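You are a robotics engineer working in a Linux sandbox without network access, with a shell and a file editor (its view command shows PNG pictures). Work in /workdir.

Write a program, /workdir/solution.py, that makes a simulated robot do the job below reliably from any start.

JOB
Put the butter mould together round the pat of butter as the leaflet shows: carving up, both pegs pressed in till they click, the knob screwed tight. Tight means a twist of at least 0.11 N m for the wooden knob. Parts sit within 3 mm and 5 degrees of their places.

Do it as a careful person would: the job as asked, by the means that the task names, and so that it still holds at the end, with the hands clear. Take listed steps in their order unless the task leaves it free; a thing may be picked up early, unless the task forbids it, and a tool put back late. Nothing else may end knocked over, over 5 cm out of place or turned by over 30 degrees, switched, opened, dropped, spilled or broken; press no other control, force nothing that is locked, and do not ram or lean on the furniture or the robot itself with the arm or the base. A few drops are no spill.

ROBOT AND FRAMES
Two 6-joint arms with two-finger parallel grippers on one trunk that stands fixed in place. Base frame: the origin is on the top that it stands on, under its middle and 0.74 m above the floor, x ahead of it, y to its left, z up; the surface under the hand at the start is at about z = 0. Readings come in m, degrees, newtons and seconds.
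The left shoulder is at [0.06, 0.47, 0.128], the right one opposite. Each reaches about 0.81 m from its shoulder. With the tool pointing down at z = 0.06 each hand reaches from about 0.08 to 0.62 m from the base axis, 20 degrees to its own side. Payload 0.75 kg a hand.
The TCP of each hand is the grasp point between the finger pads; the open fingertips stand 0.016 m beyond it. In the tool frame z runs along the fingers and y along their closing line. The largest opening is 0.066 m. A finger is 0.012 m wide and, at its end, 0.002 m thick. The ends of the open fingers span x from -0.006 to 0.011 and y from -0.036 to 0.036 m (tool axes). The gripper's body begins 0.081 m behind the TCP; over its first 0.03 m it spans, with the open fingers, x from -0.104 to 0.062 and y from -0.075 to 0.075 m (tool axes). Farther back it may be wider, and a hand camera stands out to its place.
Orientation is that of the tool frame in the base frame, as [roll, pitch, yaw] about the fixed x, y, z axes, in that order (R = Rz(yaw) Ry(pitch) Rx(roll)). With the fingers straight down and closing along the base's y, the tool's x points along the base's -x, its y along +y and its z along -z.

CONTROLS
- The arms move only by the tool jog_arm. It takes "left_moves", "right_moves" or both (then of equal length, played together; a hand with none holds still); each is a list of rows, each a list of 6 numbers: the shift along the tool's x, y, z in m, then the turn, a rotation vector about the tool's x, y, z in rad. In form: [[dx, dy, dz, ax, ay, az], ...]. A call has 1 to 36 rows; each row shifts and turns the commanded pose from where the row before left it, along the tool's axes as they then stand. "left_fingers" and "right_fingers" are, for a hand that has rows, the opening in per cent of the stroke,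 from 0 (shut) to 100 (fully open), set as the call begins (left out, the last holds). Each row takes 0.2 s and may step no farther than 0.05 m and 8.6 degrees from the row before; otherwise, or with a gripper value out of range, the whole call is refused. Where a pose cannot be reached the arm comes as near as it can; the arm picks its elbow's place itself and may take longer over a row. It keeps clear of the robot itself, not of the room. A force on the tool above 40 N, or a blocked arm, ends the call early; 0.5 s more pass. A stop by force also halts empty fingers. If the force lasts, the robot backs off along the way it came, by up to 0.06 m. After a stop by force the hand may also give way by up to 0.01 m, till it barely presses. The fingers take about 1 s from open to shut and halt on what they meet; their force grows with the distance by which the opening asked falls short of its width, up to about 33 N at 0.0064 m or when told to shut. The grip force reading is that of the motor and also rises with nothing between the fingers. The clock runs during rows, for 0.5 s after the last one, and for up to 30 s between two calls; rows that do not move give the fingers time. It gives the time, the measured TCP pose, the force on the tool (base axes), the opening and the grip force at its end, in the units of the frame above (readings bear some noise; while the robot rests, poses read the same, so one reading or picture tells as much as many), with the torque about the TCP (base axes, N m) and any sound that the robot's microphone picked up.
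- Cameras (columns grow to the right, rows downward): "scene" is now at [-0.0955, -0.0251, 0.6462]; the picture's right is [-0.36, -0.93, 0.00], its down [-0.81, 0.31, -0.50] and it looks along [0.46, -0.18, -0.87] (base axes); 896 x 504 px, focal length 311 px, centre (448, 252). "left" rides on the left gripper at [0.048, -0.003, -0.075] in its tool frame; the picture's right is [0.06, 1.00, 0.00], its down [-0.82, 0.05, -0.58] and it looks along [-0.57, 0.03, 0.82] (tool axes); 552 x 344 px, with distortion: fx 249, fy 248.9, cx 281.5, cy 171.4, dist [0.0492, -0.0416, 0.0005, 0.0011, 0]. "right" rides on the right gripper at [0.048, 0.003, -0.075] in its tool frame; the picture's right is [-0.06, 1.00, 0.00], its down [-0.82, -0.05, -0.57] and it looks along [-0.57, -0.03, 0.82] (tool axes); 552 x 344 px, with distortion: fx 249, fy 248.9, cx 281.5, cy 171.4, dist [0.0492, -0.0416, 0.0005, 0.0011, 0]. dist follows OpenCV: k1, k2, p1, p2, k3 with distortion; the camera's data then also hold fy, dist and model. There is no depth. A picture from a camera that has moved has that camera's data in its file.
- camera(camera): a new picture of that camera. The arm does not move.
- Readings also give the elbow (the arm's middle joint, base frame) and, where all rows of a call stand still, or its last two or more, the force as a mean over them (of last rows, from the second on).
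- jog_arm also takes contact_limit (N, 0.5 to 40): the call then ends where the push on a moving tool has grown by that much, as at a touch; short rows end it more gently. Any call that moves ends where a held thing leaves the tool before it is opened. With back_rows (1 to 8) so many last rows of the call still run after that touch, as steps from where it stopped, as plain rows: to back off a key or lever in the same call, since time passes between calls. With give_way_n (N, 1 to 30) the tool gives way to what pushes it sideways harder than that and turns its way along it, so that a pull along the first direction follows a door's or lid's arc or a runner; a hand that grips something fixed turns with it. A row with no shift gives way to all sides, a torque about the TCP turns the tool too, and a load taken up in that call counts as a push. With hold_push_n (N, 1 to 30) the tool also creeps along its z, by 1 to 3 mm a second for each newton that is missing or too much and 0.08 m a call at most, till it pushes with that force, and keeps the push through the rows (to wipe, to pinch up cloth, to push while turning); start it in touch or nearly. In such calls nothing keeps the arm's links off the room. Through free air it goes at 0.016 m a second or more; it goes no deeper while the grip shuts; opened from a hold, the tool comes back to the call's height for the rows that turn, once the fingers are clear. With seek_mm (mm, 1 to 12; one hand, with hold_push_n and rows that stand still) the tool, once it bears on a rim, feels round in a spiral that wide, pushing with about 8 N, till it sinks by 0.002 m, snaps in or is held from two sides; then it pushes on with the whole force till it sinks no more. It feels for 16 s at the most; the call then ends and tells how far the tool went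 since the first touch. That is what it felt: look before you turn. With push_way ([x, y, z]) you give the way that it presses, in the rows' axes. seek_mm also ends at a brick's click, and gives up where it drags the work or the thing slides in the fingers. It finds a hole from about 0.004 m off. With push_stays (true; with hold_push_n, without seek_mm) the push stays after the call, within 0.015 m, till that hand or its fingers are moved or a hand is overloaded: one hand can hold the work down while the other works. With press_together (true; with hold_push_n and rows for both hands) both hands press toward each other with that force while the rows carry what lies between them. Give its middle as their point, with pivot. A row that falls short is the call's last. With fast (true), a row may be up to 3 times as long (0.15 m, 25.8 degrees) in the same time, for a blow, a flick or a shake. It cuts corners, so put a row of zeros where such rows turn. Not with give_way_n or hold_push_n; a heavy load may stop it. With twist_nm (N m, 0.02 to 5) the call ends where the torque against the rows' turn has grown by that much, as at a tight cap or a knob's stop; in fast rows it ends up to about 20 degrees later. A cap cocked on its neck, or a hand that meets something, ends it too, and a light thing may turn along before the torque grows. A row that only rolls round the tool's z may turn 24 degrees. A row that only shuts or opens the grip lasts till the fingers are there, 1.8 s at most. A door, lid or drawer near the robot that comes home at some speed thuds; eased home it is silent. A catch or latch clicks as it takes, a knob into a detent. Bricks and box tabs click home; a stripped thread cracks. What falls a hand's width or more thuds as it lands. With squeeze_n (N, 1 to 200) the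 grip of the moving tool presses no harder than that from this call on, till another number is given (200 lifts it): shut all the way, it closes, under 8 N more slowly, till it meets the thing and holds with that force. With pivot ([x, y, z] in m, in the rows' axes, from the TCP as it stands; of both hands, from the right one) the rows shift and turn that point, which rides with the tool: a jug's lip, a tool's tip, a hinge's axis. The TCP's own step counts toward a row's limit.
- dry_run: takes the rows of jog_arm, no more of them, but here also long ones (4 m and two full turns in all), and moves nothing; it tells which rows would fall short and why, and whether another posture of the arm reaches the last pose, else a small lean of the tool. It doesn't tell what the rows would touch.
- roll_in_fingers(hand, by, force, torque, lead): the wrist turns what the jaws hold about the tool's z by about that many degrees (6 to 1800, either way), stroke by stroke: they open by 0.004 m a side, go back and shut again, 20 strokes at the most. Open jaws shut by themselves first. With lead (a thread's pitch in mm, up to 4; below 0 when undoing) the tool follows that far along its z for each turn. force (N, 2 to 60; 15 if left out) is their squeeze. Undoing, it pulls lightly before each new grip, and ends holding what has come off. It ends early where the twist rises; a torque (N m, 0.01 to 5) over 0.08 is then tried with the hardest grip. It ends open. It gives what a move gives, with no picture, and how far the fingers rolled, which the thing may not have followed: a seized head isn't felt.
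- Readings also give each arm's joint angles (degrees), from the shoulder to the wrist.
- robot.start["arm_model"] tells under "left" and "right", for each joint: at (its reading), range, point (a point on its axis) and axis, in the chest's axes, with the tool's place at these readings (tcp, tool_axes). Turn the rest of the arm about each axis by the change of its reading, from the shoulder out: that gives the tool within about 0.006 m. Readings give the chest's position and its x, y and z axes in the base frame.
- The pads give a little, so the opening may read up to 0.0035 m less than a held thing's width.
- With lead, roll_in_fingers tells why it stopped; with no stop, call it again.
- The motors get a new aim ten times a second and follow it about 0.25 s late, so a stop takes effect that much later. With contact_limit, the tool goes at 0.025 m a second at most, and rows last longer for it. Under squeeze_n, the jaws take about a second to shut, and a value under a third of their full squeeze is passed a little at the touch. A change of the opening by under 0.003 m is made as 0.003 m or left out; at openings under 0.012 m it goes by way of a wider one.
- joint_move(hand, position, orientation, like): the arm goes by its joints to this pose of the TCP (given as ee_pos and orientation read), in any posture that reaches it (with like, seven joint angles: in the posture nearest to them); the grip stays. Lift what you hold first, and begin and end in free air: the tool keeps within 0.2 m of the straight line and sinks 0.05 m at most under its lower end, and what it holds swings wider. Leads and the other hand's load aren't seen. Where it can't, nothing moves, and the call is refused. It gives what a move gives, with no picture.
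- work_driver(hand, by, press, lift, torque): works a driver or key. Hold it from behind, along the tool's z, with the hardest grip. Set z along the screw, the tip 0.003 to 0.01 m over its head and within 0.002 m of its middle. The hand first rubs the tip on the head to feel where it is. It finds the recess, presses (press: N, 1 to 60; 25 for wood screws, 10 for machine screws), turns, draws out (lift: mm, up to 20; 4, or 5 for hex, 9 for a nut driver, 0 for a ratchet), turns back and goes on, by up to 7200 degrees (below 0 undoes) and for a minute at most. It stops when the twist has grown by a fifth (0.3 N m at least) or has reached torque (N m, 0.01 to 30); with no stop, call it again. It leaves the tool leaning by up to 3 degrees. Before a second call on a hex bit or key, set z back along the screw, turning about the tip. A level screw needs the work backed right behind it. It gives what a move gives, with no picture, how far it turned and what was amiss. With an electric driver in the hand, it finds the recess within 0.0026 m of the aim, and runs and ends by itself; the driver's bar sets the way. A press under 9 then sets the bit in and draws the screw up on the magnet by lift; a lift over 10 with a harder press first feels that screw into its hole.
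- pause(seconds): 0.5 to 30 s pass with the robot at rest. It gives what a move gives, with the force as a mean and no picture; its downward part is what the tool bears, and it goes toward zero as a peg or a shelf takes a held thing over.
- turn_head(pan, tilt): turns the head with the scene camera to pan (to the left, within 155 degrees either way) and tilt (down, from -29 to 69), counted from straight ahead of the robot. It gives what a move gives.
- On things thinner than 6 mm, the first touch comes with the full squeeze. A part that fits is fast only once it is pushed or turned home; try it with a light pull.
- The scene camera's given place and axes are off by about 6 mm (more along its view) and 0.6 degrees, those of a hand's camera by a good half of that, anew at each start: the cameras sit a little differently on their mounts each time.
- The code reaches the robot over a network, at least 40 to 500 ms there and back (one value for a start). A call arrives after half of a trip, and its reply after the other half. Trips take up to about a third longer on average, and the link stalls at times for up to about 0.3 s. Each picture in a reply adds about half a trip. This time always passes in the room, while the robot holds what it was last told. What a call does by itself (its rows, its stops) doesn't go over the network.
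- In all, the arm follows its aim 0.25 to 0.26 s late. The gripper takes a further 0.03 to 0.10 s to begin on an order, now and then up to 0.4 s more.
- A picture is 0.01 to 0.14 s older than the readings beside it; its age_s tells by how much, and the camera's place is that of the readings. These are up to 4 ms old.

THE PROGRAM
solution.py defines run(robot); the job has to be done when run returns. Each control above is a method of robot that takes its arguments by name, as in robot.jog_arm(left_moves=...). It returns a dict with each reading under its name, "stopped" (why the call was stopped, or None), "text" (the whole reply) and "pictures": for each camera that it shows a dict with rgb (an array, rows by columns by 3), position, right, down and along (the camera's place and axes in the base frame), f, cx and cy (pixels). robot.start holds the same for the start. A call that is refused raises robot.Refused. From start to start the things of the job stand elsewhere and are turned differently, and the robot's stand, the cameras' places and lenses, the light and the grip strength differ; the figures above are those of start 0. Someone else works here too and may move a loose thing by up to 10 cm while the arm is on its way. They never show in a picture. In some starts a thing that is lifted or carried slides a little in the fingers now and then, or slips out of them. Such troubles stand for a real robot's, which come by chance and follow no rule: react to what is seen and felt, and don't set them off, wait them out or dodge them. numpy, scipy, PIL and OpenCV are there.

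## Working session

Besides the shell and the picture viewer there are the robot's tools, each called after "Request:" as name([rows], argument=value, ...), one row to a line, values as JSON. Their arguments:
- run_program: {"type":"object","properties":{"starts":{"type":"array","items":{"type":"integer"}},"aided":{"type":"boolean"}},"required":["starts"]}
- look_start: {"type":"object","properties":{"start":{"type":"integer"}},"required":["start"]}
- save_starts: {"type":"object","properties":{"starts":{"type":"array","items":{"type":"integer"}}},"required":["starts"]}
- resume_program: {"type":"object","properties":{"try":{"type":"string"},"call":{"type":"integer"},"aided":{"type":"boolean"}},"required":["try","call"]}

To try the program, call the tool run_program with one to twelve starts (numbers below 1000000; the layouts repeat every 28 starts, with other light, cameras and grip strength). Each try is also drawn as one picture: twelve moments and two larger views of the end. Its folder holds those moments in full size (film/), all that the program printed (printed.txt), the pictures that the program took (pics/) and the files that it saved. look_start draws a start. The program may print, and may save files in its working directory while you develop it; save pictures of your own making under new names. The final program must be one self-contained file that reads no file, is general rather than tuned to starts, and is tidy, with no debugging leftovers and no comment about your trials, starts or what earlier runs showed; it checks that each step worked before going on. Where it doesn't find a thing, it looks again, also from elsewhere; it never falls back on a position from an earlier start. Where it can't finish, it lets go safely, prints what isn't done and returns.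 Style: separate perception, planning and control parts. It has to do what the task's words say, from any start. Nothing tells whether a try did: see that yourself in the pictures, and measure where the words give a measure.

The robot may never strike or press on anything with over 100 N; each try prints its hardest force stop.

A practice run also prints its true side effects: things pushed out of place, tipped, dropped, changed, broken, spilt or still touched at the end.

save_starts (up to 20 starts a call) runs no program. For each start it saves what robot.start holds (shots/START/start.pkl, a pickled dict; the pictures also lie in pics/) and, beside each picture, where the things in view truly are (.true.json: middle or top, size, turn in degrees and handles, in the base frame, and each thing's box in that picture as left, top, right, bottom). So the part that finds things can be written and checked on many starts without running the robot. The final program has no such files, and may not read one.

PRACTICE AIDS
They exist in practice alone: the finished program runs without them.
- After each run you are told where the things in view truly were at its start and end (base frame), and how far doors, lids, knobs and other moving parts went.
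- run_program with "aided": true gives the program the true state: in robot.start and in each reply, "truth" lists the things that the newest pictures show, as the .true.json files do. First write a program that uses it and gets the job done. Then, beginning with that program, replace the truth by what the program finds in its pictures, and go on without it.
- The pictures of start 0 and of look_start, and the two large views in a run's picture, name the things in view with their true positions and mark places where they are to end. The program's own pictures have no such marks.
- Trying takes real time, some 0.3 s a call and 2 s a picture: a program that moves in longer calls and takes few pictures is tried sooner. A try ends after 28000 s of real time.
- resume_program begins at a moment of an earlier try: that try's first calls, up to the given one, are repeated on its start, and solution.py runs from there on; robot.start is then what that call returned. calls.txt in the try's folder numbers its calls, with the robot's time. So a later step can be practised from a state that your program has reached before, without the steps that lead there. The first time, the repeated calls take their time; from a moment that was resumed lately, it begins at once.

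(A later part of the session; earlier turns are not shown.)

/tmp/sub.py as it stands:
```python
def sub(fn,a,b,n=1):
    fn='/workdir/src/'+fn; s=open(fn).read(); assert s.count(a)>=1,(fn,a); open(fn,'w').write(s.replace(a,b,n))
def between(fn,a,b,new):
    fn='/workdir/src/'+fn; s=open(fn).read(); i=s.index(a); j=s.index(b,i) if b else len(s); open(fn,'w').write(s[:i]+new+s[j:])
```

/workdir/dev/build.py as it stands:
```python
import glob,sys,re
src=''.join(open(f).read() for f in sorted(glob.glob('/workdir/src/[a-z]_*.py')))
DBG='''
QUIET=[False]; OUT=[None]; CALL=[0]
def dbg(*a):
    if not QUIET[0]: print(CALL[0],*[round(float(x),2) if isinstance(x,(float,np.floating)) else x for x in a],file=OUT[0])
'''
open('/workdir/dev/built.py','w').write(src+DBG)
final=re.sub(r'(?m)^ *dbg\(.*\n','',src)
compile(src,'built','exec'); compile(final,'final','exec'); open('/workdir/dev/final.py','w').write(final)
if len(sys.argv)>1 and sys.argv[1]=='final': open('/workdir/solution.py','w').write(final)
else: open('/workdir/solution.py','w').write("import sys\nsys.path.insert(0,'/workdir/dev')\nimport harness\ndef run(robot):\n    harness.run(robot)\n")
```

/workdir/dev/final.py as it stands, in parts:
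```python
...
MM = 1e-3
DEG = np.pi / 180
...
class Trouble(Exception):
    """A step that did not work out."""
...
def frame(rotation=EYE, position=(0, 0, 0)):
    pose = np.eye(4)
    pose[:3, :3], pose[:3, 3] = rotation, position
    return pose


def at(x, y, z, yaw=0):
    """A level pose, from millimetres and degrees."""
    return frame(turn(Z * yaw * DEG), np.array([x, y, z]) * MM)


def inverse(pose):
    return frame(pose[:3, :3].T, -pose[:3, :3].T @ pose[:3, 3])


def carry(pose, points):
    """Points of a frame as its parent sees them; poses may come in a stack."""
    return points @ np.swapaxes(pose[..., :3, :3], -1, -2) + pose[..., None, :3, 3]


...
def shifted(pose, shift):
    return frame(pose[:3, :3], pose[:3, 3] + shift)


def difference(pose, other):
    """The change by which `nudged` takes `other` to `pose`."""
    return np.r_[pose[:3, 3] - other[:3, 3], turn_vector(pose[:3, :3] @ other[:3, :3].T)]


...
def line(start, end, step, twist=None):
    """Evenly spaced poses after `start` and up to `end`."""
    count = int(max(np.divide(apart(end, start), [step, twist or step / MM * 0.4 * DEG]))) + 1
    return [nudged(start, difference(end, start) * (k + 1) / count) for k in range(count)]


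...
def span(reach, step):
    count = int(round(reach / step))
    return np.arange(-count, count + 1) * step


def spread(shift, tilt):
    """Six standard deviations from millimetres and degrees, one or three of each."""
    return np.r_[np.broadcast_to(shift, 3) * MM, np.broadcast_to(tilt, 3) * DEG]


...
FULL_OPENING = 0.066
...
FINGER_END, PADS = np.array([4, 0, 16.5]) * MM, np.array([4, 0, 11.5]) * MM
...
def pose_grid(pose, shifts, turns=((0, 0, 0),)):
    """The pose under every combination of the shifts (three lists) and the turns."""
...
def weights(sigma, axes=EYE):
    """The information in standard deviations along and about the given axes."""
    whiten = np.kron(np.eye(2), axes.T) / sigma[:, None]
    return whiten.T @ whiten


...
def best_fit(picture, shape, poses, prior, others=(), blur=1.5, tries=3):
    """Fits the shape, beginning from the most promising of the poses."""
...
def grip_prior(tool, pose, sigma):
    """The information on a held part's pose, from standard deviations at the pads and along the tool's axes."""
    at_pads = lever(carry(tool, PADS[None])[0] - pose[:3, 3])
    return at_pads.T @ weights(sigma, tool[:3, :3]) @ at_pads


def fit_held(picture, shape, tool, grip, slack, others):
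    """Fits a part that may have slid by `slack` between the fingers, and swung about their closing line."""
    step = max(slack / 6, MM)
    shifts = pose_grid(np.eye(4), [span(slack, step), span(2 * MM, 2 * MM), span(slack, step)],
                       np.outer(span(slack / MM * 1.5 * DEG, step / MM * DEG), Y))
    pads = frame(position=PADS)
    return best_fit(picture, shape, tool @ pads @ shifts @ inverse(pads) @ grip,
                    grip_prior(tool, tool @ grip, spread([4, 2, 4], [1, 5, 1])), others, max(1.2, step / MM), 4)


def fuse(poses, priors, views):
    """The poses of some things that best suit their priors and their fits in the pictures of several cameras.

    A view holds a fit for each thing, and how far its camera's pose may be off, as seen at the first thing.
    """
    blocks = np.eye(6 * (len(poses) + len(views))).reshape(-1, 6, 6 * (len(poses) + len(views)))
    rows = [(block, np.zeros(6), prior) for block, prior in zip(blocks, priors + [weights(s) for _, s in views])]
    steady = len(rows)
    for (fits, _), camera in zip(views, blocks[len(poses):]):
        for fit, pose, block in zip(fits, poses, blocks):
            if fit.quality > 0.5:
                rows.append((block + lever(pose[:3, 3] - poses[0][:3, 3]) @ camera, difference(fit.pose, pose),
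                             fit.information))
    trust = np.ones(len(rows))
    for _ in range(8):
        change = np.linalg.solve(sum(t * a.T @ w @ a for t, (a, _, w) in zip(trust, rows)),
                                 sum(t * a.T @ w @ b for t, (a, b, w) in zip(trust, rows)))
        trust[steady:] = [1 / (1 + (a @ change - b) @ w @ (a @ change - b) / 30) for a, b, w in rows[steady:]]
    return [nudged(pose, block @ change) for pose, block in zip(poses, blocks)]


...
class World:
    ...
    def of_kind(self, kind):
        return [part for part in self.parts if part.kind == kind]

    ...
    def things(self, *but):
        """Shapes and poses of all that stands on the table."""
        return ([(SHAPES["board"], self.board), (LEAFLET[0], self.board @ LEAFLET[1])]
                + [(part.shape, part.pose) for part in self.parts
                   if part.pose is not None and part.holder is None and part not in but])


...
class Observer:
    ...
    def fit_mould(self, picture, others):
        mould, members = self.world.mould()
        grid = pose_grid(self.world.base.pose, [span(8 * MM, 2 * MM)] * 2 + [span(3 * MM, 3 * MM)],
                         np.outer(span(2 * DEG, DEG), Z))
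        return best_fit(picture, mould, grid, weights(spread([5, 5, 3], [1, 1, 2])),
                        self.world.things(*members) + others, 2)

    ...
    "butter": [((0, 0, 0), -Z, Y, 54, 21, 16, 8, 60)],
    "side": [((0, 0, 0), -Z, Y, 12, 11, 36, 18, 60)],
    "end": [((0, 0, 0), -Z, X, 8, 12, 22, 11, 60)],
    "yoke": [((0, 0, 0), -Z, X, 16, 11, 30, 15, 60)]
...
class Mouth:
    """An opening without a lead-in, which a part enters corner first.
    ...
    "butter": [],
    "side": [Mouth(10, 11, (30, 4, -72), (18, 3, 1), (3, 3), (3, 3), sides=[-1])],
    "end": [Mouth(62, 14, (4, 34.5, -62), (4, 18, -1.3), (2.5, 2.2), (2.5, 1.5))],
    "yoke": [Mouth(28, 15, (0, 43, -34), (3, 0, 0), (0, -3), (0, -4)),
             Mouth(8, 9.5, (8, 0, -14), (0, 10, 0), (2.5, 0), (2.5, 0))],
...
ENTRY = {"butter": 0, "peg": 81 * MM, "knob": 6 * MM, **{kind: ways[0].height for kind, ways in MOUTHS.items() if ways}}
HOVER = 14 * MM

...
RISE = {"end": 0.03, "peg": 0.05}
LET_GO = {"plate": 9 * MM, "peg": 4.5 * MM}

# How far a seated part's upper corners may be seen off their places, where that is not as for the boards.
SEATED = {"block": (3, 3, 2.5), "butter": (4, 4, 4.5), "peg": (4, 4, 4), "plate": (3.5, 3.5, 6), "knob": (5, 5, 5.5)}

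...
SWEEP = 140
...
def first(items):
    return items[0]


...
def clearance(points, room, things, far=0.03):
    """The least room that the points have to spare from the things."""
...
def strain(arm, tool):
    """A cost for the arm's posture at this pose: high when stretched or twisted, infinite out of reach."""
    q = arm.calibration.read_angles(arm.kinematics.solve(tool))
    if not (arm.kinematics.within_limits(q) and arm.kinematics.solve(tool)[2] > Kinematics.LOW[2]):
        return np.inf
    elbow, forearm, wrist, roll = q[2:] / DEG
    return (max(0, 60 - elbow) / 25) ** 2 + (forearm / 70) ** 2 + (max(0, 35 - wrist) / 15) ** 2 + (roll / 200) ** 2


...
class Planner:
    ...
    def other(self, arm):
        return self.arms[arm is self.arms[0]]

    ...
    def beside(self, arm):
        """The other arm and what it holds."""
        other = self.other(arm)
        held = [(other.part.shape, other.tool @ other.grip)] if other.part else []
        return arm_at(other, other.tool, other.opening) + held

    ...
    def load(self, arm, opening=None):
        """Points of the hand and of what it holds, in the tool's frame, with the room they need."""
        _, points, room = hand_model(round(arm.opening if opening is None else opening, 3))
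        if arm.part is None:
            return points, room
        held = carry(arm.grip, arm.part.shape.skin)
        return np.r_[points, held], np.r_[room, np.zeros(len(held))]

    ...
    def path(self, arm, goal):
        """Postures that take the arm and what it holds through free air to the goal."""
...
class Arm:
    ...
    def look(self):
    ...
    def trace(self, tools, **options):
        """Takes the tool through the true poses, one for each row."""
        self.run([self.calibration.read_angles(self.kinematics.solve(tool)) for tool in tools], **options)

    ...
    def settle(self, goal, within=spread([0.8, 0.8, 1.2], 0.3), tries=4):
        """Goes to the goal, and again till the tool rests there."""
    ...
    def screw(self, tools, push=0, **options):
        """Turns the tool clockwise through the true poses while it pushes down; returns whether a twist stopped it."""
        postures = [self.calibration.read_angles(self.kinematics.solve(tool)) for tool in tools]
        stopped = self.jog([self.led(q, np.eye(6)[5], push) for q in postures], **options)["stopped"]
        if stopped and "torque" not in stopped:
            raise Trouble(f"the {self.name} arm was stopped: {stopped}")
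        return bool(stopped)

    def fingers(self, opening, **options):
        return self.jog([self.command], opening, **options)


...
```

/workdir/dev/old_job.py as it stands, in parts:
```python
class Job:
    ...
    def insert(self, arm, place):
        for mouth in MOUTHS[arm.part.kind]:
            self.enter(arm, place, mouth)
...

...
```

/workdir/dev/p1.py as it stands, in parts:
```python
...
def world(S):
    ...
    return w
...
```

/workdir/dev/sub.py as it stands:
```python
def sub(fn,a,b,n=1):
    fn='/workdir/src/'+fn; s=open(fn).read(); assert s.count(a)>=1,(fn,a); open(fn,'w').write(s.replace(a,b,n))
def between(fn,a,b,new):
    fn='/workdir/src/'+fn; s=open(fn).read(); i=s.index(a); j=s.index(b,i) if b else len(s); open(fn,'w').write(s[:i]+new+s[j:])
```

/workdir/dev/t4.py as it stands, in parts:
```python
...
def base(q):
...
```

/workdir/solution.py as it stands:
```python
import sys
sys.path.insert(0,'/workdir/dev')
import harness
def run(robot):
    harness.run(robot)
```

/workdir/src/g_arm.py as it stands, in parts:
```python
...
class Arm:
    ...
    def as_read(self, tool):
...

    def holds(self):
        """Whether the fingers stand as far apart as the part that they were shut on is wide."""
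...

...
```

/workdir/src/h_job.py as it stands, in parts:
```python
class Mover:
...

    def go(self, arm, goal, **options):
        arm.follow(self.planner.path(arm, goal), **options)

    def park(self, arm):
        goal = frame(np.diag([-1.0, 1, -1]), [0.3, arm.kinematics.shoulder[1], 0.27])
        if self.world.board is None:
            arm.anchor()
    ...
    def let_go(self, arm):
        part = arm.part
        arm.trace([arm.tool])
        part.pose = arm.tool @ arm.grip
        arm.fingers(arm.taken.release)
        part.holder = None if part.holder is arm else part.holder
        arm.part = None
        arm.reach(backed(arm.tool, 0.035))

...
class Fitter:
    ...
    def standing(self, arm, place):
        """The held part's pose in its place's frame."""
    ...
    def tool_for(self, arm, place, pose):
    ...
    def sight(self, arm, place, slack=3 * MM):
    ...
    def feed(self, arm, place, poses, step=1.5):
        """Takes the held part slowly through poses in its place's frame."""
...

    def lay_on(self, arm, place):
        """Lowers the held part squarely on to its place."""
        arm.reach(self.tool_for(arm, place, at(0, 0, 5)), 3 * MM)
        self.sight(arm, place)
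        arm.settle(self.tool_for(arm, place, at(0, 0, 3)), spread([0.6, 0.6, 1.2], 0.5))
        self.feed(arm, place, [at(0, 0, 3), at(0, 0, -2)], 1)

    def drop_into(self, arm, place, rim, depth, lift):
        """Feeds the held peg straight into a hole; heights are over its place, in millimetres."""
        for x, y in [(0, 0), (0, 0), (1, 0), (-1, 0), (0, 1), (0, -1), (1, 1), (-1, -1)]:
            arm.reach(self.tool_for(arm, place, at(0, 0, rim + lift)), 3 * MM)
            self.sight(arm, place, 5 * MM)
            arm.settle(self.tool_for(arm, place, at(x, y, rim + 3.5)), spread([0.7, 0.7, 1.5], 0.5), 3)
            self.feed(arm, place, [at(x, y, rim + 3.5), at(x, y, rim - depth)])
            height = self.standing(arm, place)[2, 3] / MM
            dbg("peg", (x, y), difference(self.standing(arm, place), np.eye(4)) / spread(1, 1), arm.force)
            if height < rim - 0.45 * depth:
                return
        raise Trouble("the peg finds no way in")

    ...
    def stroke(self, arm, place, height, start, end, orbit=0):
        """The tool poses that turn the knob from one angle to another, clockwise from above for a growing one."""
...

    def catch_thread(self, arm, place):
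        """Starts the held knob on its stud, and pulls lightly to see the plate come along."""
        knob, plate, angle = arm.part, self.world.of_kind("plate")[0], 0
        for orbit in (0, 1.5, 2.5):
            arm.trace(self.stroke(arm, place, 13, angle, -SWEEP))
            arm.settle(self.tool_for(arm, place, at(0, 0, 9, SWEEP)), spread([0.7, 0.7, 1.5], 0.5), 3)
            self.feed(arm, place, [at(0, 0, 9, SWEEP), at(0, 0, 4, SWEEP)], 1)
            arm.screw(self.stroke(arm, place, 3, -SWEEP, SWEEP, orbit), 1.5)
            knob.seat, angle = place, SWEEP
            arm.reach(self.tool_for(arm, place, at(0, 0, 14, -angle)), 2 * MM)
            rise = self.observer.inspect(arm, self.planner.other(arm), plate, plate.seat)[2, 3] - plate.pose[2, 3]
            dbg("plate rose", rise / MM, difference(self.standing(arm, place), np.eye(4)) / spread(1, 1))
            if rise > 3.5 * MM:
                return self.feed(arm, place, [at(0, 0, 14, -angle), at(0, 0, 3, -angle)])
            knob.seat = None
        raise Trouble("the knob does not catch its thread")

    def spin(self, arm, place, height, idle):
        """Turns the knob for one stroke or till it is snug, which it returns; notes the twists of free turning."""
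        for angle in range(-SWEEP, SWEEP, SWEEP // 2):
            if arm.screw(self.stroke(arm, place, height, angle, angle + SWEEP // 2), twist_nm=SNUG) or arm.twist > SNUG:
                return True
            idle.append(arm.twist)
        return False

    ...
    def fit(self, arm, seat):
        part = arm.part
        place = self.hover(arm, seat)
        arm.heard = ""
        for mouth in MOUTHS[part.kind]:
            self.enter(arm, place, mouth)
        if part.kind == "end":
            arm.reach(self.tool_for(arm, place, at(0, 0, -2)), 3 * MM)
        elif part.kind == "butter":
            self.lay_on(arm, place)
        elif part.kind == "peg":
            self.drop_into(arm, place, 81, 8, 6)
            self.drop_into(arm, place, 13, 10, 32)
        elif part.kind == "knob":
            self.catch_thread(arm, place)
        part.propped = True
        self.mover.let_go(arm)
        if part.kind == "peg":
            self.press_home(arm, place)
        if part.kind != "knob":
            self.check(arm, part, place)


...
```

View /tmp/a.png

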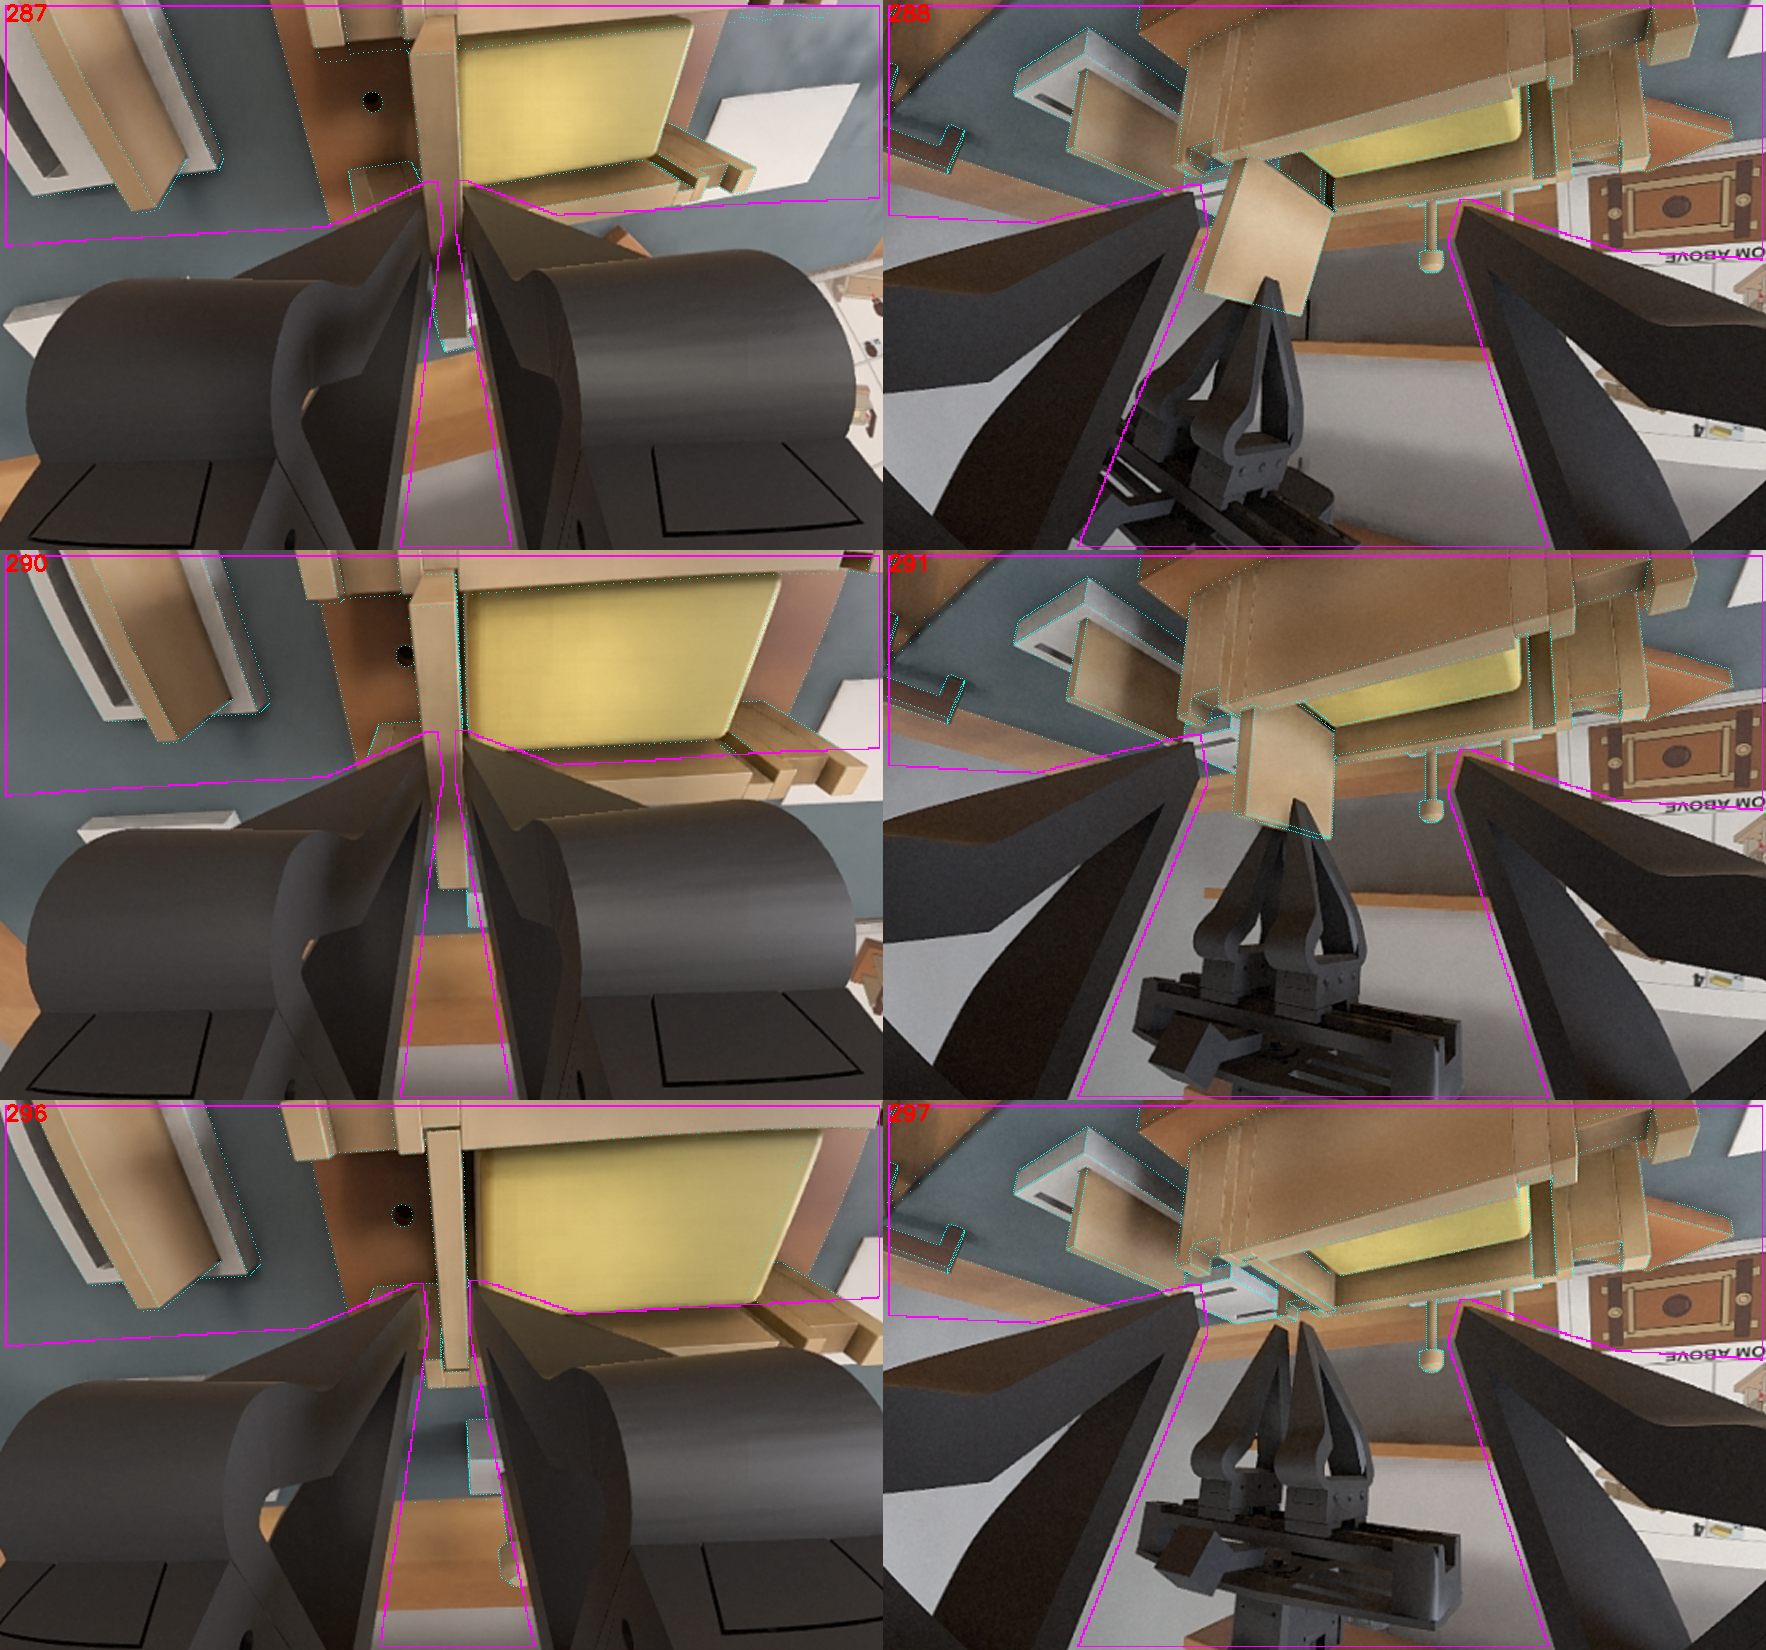

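```bash
cd /workdir; cat > /tmp/e.py <<'EOF'
exec(open('/workdir/dev/sub.py').read())
sub('f_planning.py','''    return (max(0, 60 - elbow) / 25) ** 2 + (forearm / 70) ** 2 + (max(0, 35 - wrist) / 15) ** 2 + (roll / 200) ** 2''',
'''    stretch = (max(0, 60 - elbow) / 25) ** 2 + (max(0, 46 - elbow) / 6) ** 2
    return stretch + (forearm / 70) ** 2 + (max(0, 35 - wrist) / 15) ** 2 + (roll / 200) ** 2''')
sub('f_planning.py','Mouth(28, 15, (0, 43, -34), (3, 0, 0), (0, -3), (0, -4))','Mouth(20, 7, (0, 43, -34), (9, 0, 0), (0, -3), (0, -3))')
sub('f_planning.py','"side": [((0, 0, 0), -Z, Y, 12, 11, 36, 18, 60)]','"side": [((0, 0, 0), -Z, Y, 12, 9.5, 36, 18, 60)]')
sub('f_planning.py','"end": [((0, 0, 0), -Z, X, 8, 12, 22, 11, 60)]','"end": [((0, 0, 0), -Z, X, 8, 10.5, 22, 11, 60)]')
sub('f_planning.py','Mouth(10, 11, (30, 4, -72)','Mouth(10, 9.5, (30, 4, -72)')
sub('f_planning.py','LET_GO = {"plate": 9 * MM, "peg": 4.5 * MM}','LET_GO = {"end": 2.5 * MM, "plate": 9 * MM, "peg": 4.5 * MM}')
sub('f_planning.py','"butter": (4, 4, 4.5)','"butter": (2.5, 2.5, 4.5)')
sub('f_planning.py','''HOVER = 14 * MM''','''HOVER = 16 * MM''')
sub('h_job.py','arm.reach(self.tool_for(arm, place, at(0, 0, -2)), 3 * MM)','arm.reach(self.tool_for(arm, place, frame(position=Z * LET_GO["end"])), 3 * MM)')
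between('h_job.py','    def lay_on(','    def drop_into(','''    def lay_on(self, arm, place):
        """Lowers the held part squarely on to its place."""
        arm.reach(self.tool_for(arm, place, at(0, 0, 8)), 3 * MM)
        self.sight(arm, place)
        arm.settle(self.tool_for(arm, place, at(0, 0, 5)), spread([0.6, 0.6, 1.5], 0.5))
        self.feed(arm, place, [at(0, 0, 5), at(0, 0, -1.5)], 1)

''')
sub('h_job.py','''        arm.fingers(arm.taken.release)''','''        arm.fingers(FULL_OPENING if part.kind == "butter" else arm.taken.release)''')
sub('h_job.py','''    def go(self, arm, goal, **options):
''','''    def go(self, arm, goal, **options):
        """Goes through free air; an idle arm that is in the way moves off first."""
        other, (points, room) = self.planner.other(arm), self.planner.load(arm)
        if not other.part and clearance(carry(goal, points), room, self.planner.beside(arm)) < 0.015:
            self.park(other)
''')
between('c_perception.py','def fit_held(','def fuse(','''def fit_held(picture, shape, tool, grip, slack, others):
    """Fits a part that may have slid by `slack` between the fingers, and swung about their closing line."""
    prior, pads, fits = grip_prior(tool, tool @ grip, spread([4, 2, 4], [1, 5, 1])), frame(position=PADS), []
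    for reach in [3 * MM, slack][:1 + (slack > 3 * MM)]:
        step = max(reach / 6, MM)
        shifts = pose_grid(np.eye(4), [span(reach, step), span(2 * MM, 2 * MM), span(reach, step)],
                           np.outer(span(reach / MM * 1.5 * DEG, step / MM * DEG), Y))
        fits.append(best_fit(picture, shape, tool @ pads @ shifts @ inverse(pads) @ grip, prior, others,
                             max(1.2, step / MM), 4))
        if fits[0].quality > 0.85:
            break
    return max(fits, key=lambda fit: fit.quality)


''')
open('/workdir/src/e_observer.py','a').write('''
    def risen(self, part, height):
        """Whether a seated part shows better so far above its seat than in it."""
        gains = []
        for arm in self.arms:
            picture, hands = arm.look(), self.hands(arm)
            mould = self.fit_mould(picture, hands + [(part.shape, shifted(part.pose, Z * height))])
            seat = (mould.pose if mould.quality > self.GLIMPSED else self.world.base.pose) @ part.seat
            picture.warm = None
            low, high = (best_fit(picture, part.shape, pose_grid(pose, [span(1.5 * MM, 1.5 * MM)] * 3),
                                  weights(spread(1, 1.5)), self.world.things(part) + hands)
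                         for pose in (seat, shifted(seat, Z * height)))
            gains.append(high.quality - low.quality)
        dbg("risen", *gains)
        return max(gains) > 0.1
''')
between('h_job.py','    def catch_thread(','    def spin(','''    def catch_thread(self, arm, place):
        """Starts the held knob on its stud, and pulls lightly to see the plate come along."""
        knob, plate, angle = arm.part, self.world.of_kind("plate")[0], 0
        for orbit in (0, 1.5, 2.5, 1.5):
            arm.trace(self.stroke(arm, place, 14, angle, -SWEEP))
            self.sight(arm, place)
            arm.settle(self.tool_for(arm, place, at(0, 0, 9, SWEEP)), spread([0.7, 0.7, 1.5], 0.5), 3)
            self.feed(arm, place, [at(0, 0, 9, SWEEP), at(0, 0, 4, SWEEP)], 1)
            arm.screw(self.stroke(arm, place, 3, -SWEEP, SWEEP, orbit), 1.5)
            knob.seat, angle = place, SWEEP
            arm.reach(self.tool_for(arm, place, at(0, 0, 14, -angle)), 2 * MM)
            dbg("lifted", difference(self.standing(arm, place), np.eye(4)) / spread(1, 1))
            if self.observer.risen(plate, 10 * MM):
                return self.feed(arm, place, [at(0, 0, 14, -angle), at(0, 0, 3, -angle)])
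            knob.seat = None
        raise Trouble("the knob does not catch its thread")

''')
EOF
python /tmp/e.py && python dev/build.py; cat dev/p1.py; cat > dev/lint.py <<'EOF'
# crude check of attribute names used on self
import sys,ast,inspect; sys.path.insert(0,'/workdir/dev')
src=open('/workdir/dev/final.py').read(); T=ast.parse(src)
import builtins
stored=set(); attrs={}
for c in [n for n in T.body if isinstance(n,ast.ClassDef)]:
    have={n.name for n in c.body if isinstance(n,ast.FunctionDef)}|{t.id for n in c.body if isinstance(n,ast.Assign) for x in n.targets for t in ast.walk(x) if isinstance(t,ast.Name)}
    have|={n.attr for n in ast.walk(c) if isinstance(n,ast.Attribute) and isinstance(n.ctx,ast.Store) and getattr(n.value,'id','')=='self'}
    for b in c.bases: have|=attrs.get(b.id,set())
    attrs[c.name]=have
    for n in ast.walk(c):
        if isinstance(n,ast.Attribute) and getattr(n.value,'id','')=='self' and n.attr not in have: print('no attr',c.name,n.attr,n.lineno)
own={'planner':'Planner','observer':'Observer','mover':'Mover','fitter':'Fitter','world':'World','arm':'Arm','giver':'Arm','taker':'Arm','kinematics':'Kinematics','calibration':'Calibration','picture':'Picture','mouth':'Mouth','survey':'Survey','part':'Part','knob':'Part','grasp':'Grasp','route':'Route'}
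for n in ast.walk(T):
    if isinstance(n,ast.Attribute):
        k=getattr(n.value,'id',None) or getattr(n.value,'attr',None)
        if k in own and n.attr not in attrs[own[k]]: print('no attr',k,n.attr,n.lineno)
names={n.id for n in ast.walk(T) if isinstance(n,ast.Name) and isinstance(n.ctx,ast.Store)}|{n.name for n in ast.walk(T) if isinstance(n,(ast.FunctionDef,ast.ClassDef,ast.ExceptHandler))}|{a.arg for a in ast.walk(T) if isinstance(a,ast.arg)}|{(a.asname or a.name) for a in ast.walk(T) if isinstance(a,ast.alias)}|set(dir(builtins))
loads={n.id for n in ast.walk(T) if isinstance(n,ast.Name) and isinstance(n.ctx,ast.Load)}
print('undefined',loads-names)
used=loads|{n.attr for n in ast.walk(T) if isinstance(n,ast.Attribute) and isinstance(n.ctx,ast.Load)}
top={n.name for n in ast.walk(T) if isinstance(n,(ast.FunctionDef,ast.ClassDef))}|{t.id for n in T.body if isinstance(n,ast.Assign) for x in n.targets for t in ast.walk(x) if isinstance(t,ast.Name)}|set().union(*attrs.values())
print('unused',{n for n in top-used if not n.startswith('__')}-{'run'})
print('long',[i+1 for i,l in enumerate(src.split('\n')) if len(l)>120], len(src.split('\n')))
EOF
python dev/lint.py
```

```text
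exec(open('/workdir/dev/load.py').read()); import json
class A:
    def __init__(s,n,sg): s.name=n; s.kinematics=Kinematics([.06,.47*sg,.128]); s.calibration=Calibration(n,s.kinematics); s.part=None; s.opening=.066; s.tool=frame(np.diag([-1.,1,-1]),[.3,.47*sg,.27])
def world(S):
    th=json.load(open(f'/workdir/shots/{S}/pics/000_scene.true.json'))['things']; w=World()
    b=[t for t in th if t['name']=='work board'][0]; w.set_board(at(b['centre'][0]*1000,b['centre'][1]*1000,12,b['yaw']+90))
    for k in set(w.LOOSE):
        for p,t in zip(w.of_kind(k),[t for t in th if KIND.get(t['name'])==k]):
            ly=ON_X_FACE if t['tilt']>60 else EYE
            p.pose=resting(p.shape,laid(p.shape,ly,t['yaw']*DEG,np.r_[t['centre'][:2],.012]),w.board)
    return w
if __name__=='__main__':
  for S in map(int,sys.argv[1:]):
    w=world(S); arms=[A('left',1),A('right',-1)]; pl=Planner(w,arms); out=f'{S}:'; t0=time.time()
    for k in SEATS:
        if any(p.pose is None for p in w.of_kind(k)): out+=f' {k}?'; continue
        out+=f' {k[:2]}'
        while w.open_seats(k):
            parts=[p for p in w.of_kind(k) if p.seat is None]
            try:
                r=pl.route(parts,w.open_seats(k)); p,seat=r.part,r.seat
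                out+=f" {r.cost:.0f}"+''.join(a.name[0].upper()+'%d'%np.degrees(np.arccos(min(1,abs(g.tool[2,2])))).round() for a,g in r.holds)
                if r.stop is not None: out+=f'@{r.stop[0,3]:.2f},{r.stop[1,3]:.2f}'; p.pose=r.stop; p.racked=False; continue
            except Trouble: out+=' !!!'; p,seat=parts[0],w.open_seats(k)[0]
            p.pose=w.base.pose@seat; p.seat=seat; p.racked=False
        out+='|'
    print(out,f'{time.time()-t0:.0f}s',flush=True)
undefined set()
unused {'as_read'}
long [1195, 1446, 1467, 1576] 2219
```

```bash
cd /workdir; python - <<'EOF'
exec(open('/workdir/dev/sub.py').read())
between('g_arm.py','    def as_read(','    def holds(','')
EOF
sed -i 's/p.racked=False/p.propped=False/g' dev/p1.py; python dev/build.py; (timeout 560 python dev/p1.py $(seq 0 13) 2>&1 | grep -v "^   " > /tmp/p1a.txt &  timeout 560 python dev/p1.py $(seq 14 27) 2>&1 | grep -v "^   " > /tmp/p1b.txt; wait); cat /tmp/p1a.txt /tmp/p1b.txt
```

```text
0: bl 2L10| bu 1L20| si 1R0 1R0| en 1R0 1R0| yo 2R0 2R0| pe 1R10 1R20| pl 7L10| kn 8L0@0.14,0.00 0R0| 10s
1: bl 2L0| bu 0L0| si 1R0 1R10| en 1R0 1R10| yo 2R0 4R10| pe 1R10 1L20| pl 3L0| kn 0L0| 7s
2: bl 2L0| bu 5L30| si 1R0 2R20| en 1R0 3R30| yo 2L0 2R0| pe 0L10 1L20| pl 3L0| kn 0L0| 8s
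3: bl 2L0| bu 0L0| si 1R0 2R20| en 1R0 3R30| yo 2R0 10R0@0.14,0.00 2L0| pe 1L20 1L30| pl 8L0| kn 0L0| 9s
4: bl 2L10| bu 1L20| si 1R0 1R0| en 1R0 1R0| yo 2R0 2R0| pe 1R10 1R20| pl 7L10| kn 8L0@0.14,0.00 0R0| 10s
5: bl 2L0| bu 1L0| si 1R0 2R20| en 1R0 2R20| yo 2R0 10R20| pe 1R20 1L20| pl 4L0| kn 1L0| 7s
6: bl 2L0| bu 0L0| si 1R0 1R10| en 1R0 1R10| yo 2R0 4R10| pe 1R10 1L20| pl 3L0| kn 0L0| 7s
7: bl 1L0| bu 0L0| si 1R10 3R20| en 1R0 6R40| yo 2R0 10R0@0.14,0.00 2L0| pe 1L20 1L30| pl 3L0| kn 0L0| 9s
8: bl 2L10| bu 1L20| si 1R0 1R0| en 1R0 1R0| yo 2R0 3R0| pe 1R10 1R20| pl 7L10| kn 8L0@0.14,0.00 0R0| 10s
9: bl 3L20| bu 2L30| si 1R0 2R20| en 1R0 1R0| yo 2R0 2R0| pe 1R10 1R20| pl 12L10@0.14,0.02 3R0| kn 8L0@0.14,0.00 0R0| 14s
10: bl 2L10| bu 1L10| si 1R0 10R50| en 1R0 1R0| yo 2R0 2R0| pe 1R20 1R30| pl 6L0| kn 8L0@0.14,0.00 0R0| 11s
11: bl 2L10| bu 1L10| si 1R0 1R0| en 1R0 1R0| yo 2R0 21R90L10| pe 0R0 0R10| pl 7L10| kn 9L0@0.12,0.00 0R0| 15s
12: bl 4L20| bu 0L0| si 1R10 10R40| en 1R0 2L20| yo 2R0 10R0@0.14,0.00 2L0| pe 0L0 0L10| pl 3L0| kn 0L0| 10s
13: bl 2L0| bu 0L0| si 1R0 6R50| en 1R0 1R10| yo 2R0 3R10| pe 1R20 1L20| pl 3L0| kn 0L0| 6s
14: bl 2L10| bu 0L10| si 1R0 1R0| en 1R0 1R0| yo 2R0 2R10| pe 0R0 1R10| pl 6L0| kn 9L0@0.14,0.00 0R0| 12s
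15: bl 2L10| bu 1L10| si 1R0 1R10| en 1R0 1R0| yo 3R10 21R90L10| pe 1R10 1R20| pl 7L0| kn 8L0@0.14,0.00 0R0| 13s
16: bl 2L10| bu 0L10| si 1R0 1R10| en 1R0 1R0| yo 2R0 3R10| pe 1R10 1R20| pl 7L0| kn 8L0@0.14,0.00 0R0| 10s
17: bl 2L0| bu 1L0| si 2R20 11R50| en 1R10 4R40| yo 2R10 10R0@0.14,0.00 2L0| pe 1L20 1L30| pl 4L0| kn 0L0| 9s
18: bl 2L0| bu 0L0| si 1R0 1R10| en 1R0 1R10| yo 2R0 21R90L10| pe 1R10 1L20| pl 4L0| kn 0L0| 9s
19: bl 2R0| bu 0L10| si 1R0 1R0| en 1R0 1R0| yo 2R0 2R0| pe 0R0 1R10| pl 6L0| kn 9L0@0.14,0.00 0R0| 12s
20: bl 2L10| bu 0L10| si 1R0 3R30| en 1R0 1R0| yo 2R10 21R90L10| pe 0R10 1R20| pl 6L0| kn 9L0@0.12,0.00 0R0| 15s
21: bl !!!| bu 0L0| si 1R0 1R10| en 1R0 1R10| yo 2R0 4R10| pe 1R10 1L20| pl 3L0| kn 0L0| 9s
22: bl 2L10| bu 0L10| si 1R0 1R10| en 1R0 1R10| yo 2R0 22R80L0| pe 1R10 1R20| pl 6L0| kn 8L0@0.14,0.00 0R0| 11s
23: bl 6L30| bu 3L40| si 1R0 1R0| en 1R0 1R0| yo 2R0 2R0| pe 1R10 1R20| pl 12L10@0.14,0.02 3R0| kn 8L0@0.14,0.00 0R0| 13s
24: bl 2L10| bu !!!| si 1R20 22R50L10| en 1R10 3L20| yo 2L0 22R80L0| pe 0L10 1L20| pl 3L0| kn 0L0| 9s
25: bl 2L10| bu 0L0| si 1R0 1R10| en 1R0 1R10| yo 2R0 4R10| pe 1R10 1L20| pl 3L0| kn 0L0| 6s
26: bl 2L0| bu 0L0| si 1R0 20R30L40| en 1R0 1R0| yo 2R0 3R10| pe 0L10 1R20| pl 3L0| kn 0L0| 7s
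27: bl 2R0| bu 0L10| si 1R0 2R20| en 1R0 2R20| yo 2R0 10R20| pe 1R20 1L20| pl 4L0| kn 1L0| 6s
```

```bash
cd /workdir && python dev/build.py && python dev/lint.py; wc -l src/*.py; ls runs | tail -5
```

```text
undefined set()
unused set()
long [1195, 1446, 1467, 1576] 2216
   186 src/a_geometry.py
   243 src/b_models.py
   397 src/c_perception.py
   137 src/d_world.py
   164 src/e_observer.py
   482 src/f_planning.py
   174 src/g_arm.py
   460 src/h_job.py
  2243 total
049_start39
049_start6
049_start7
049_start8
049_start9
```

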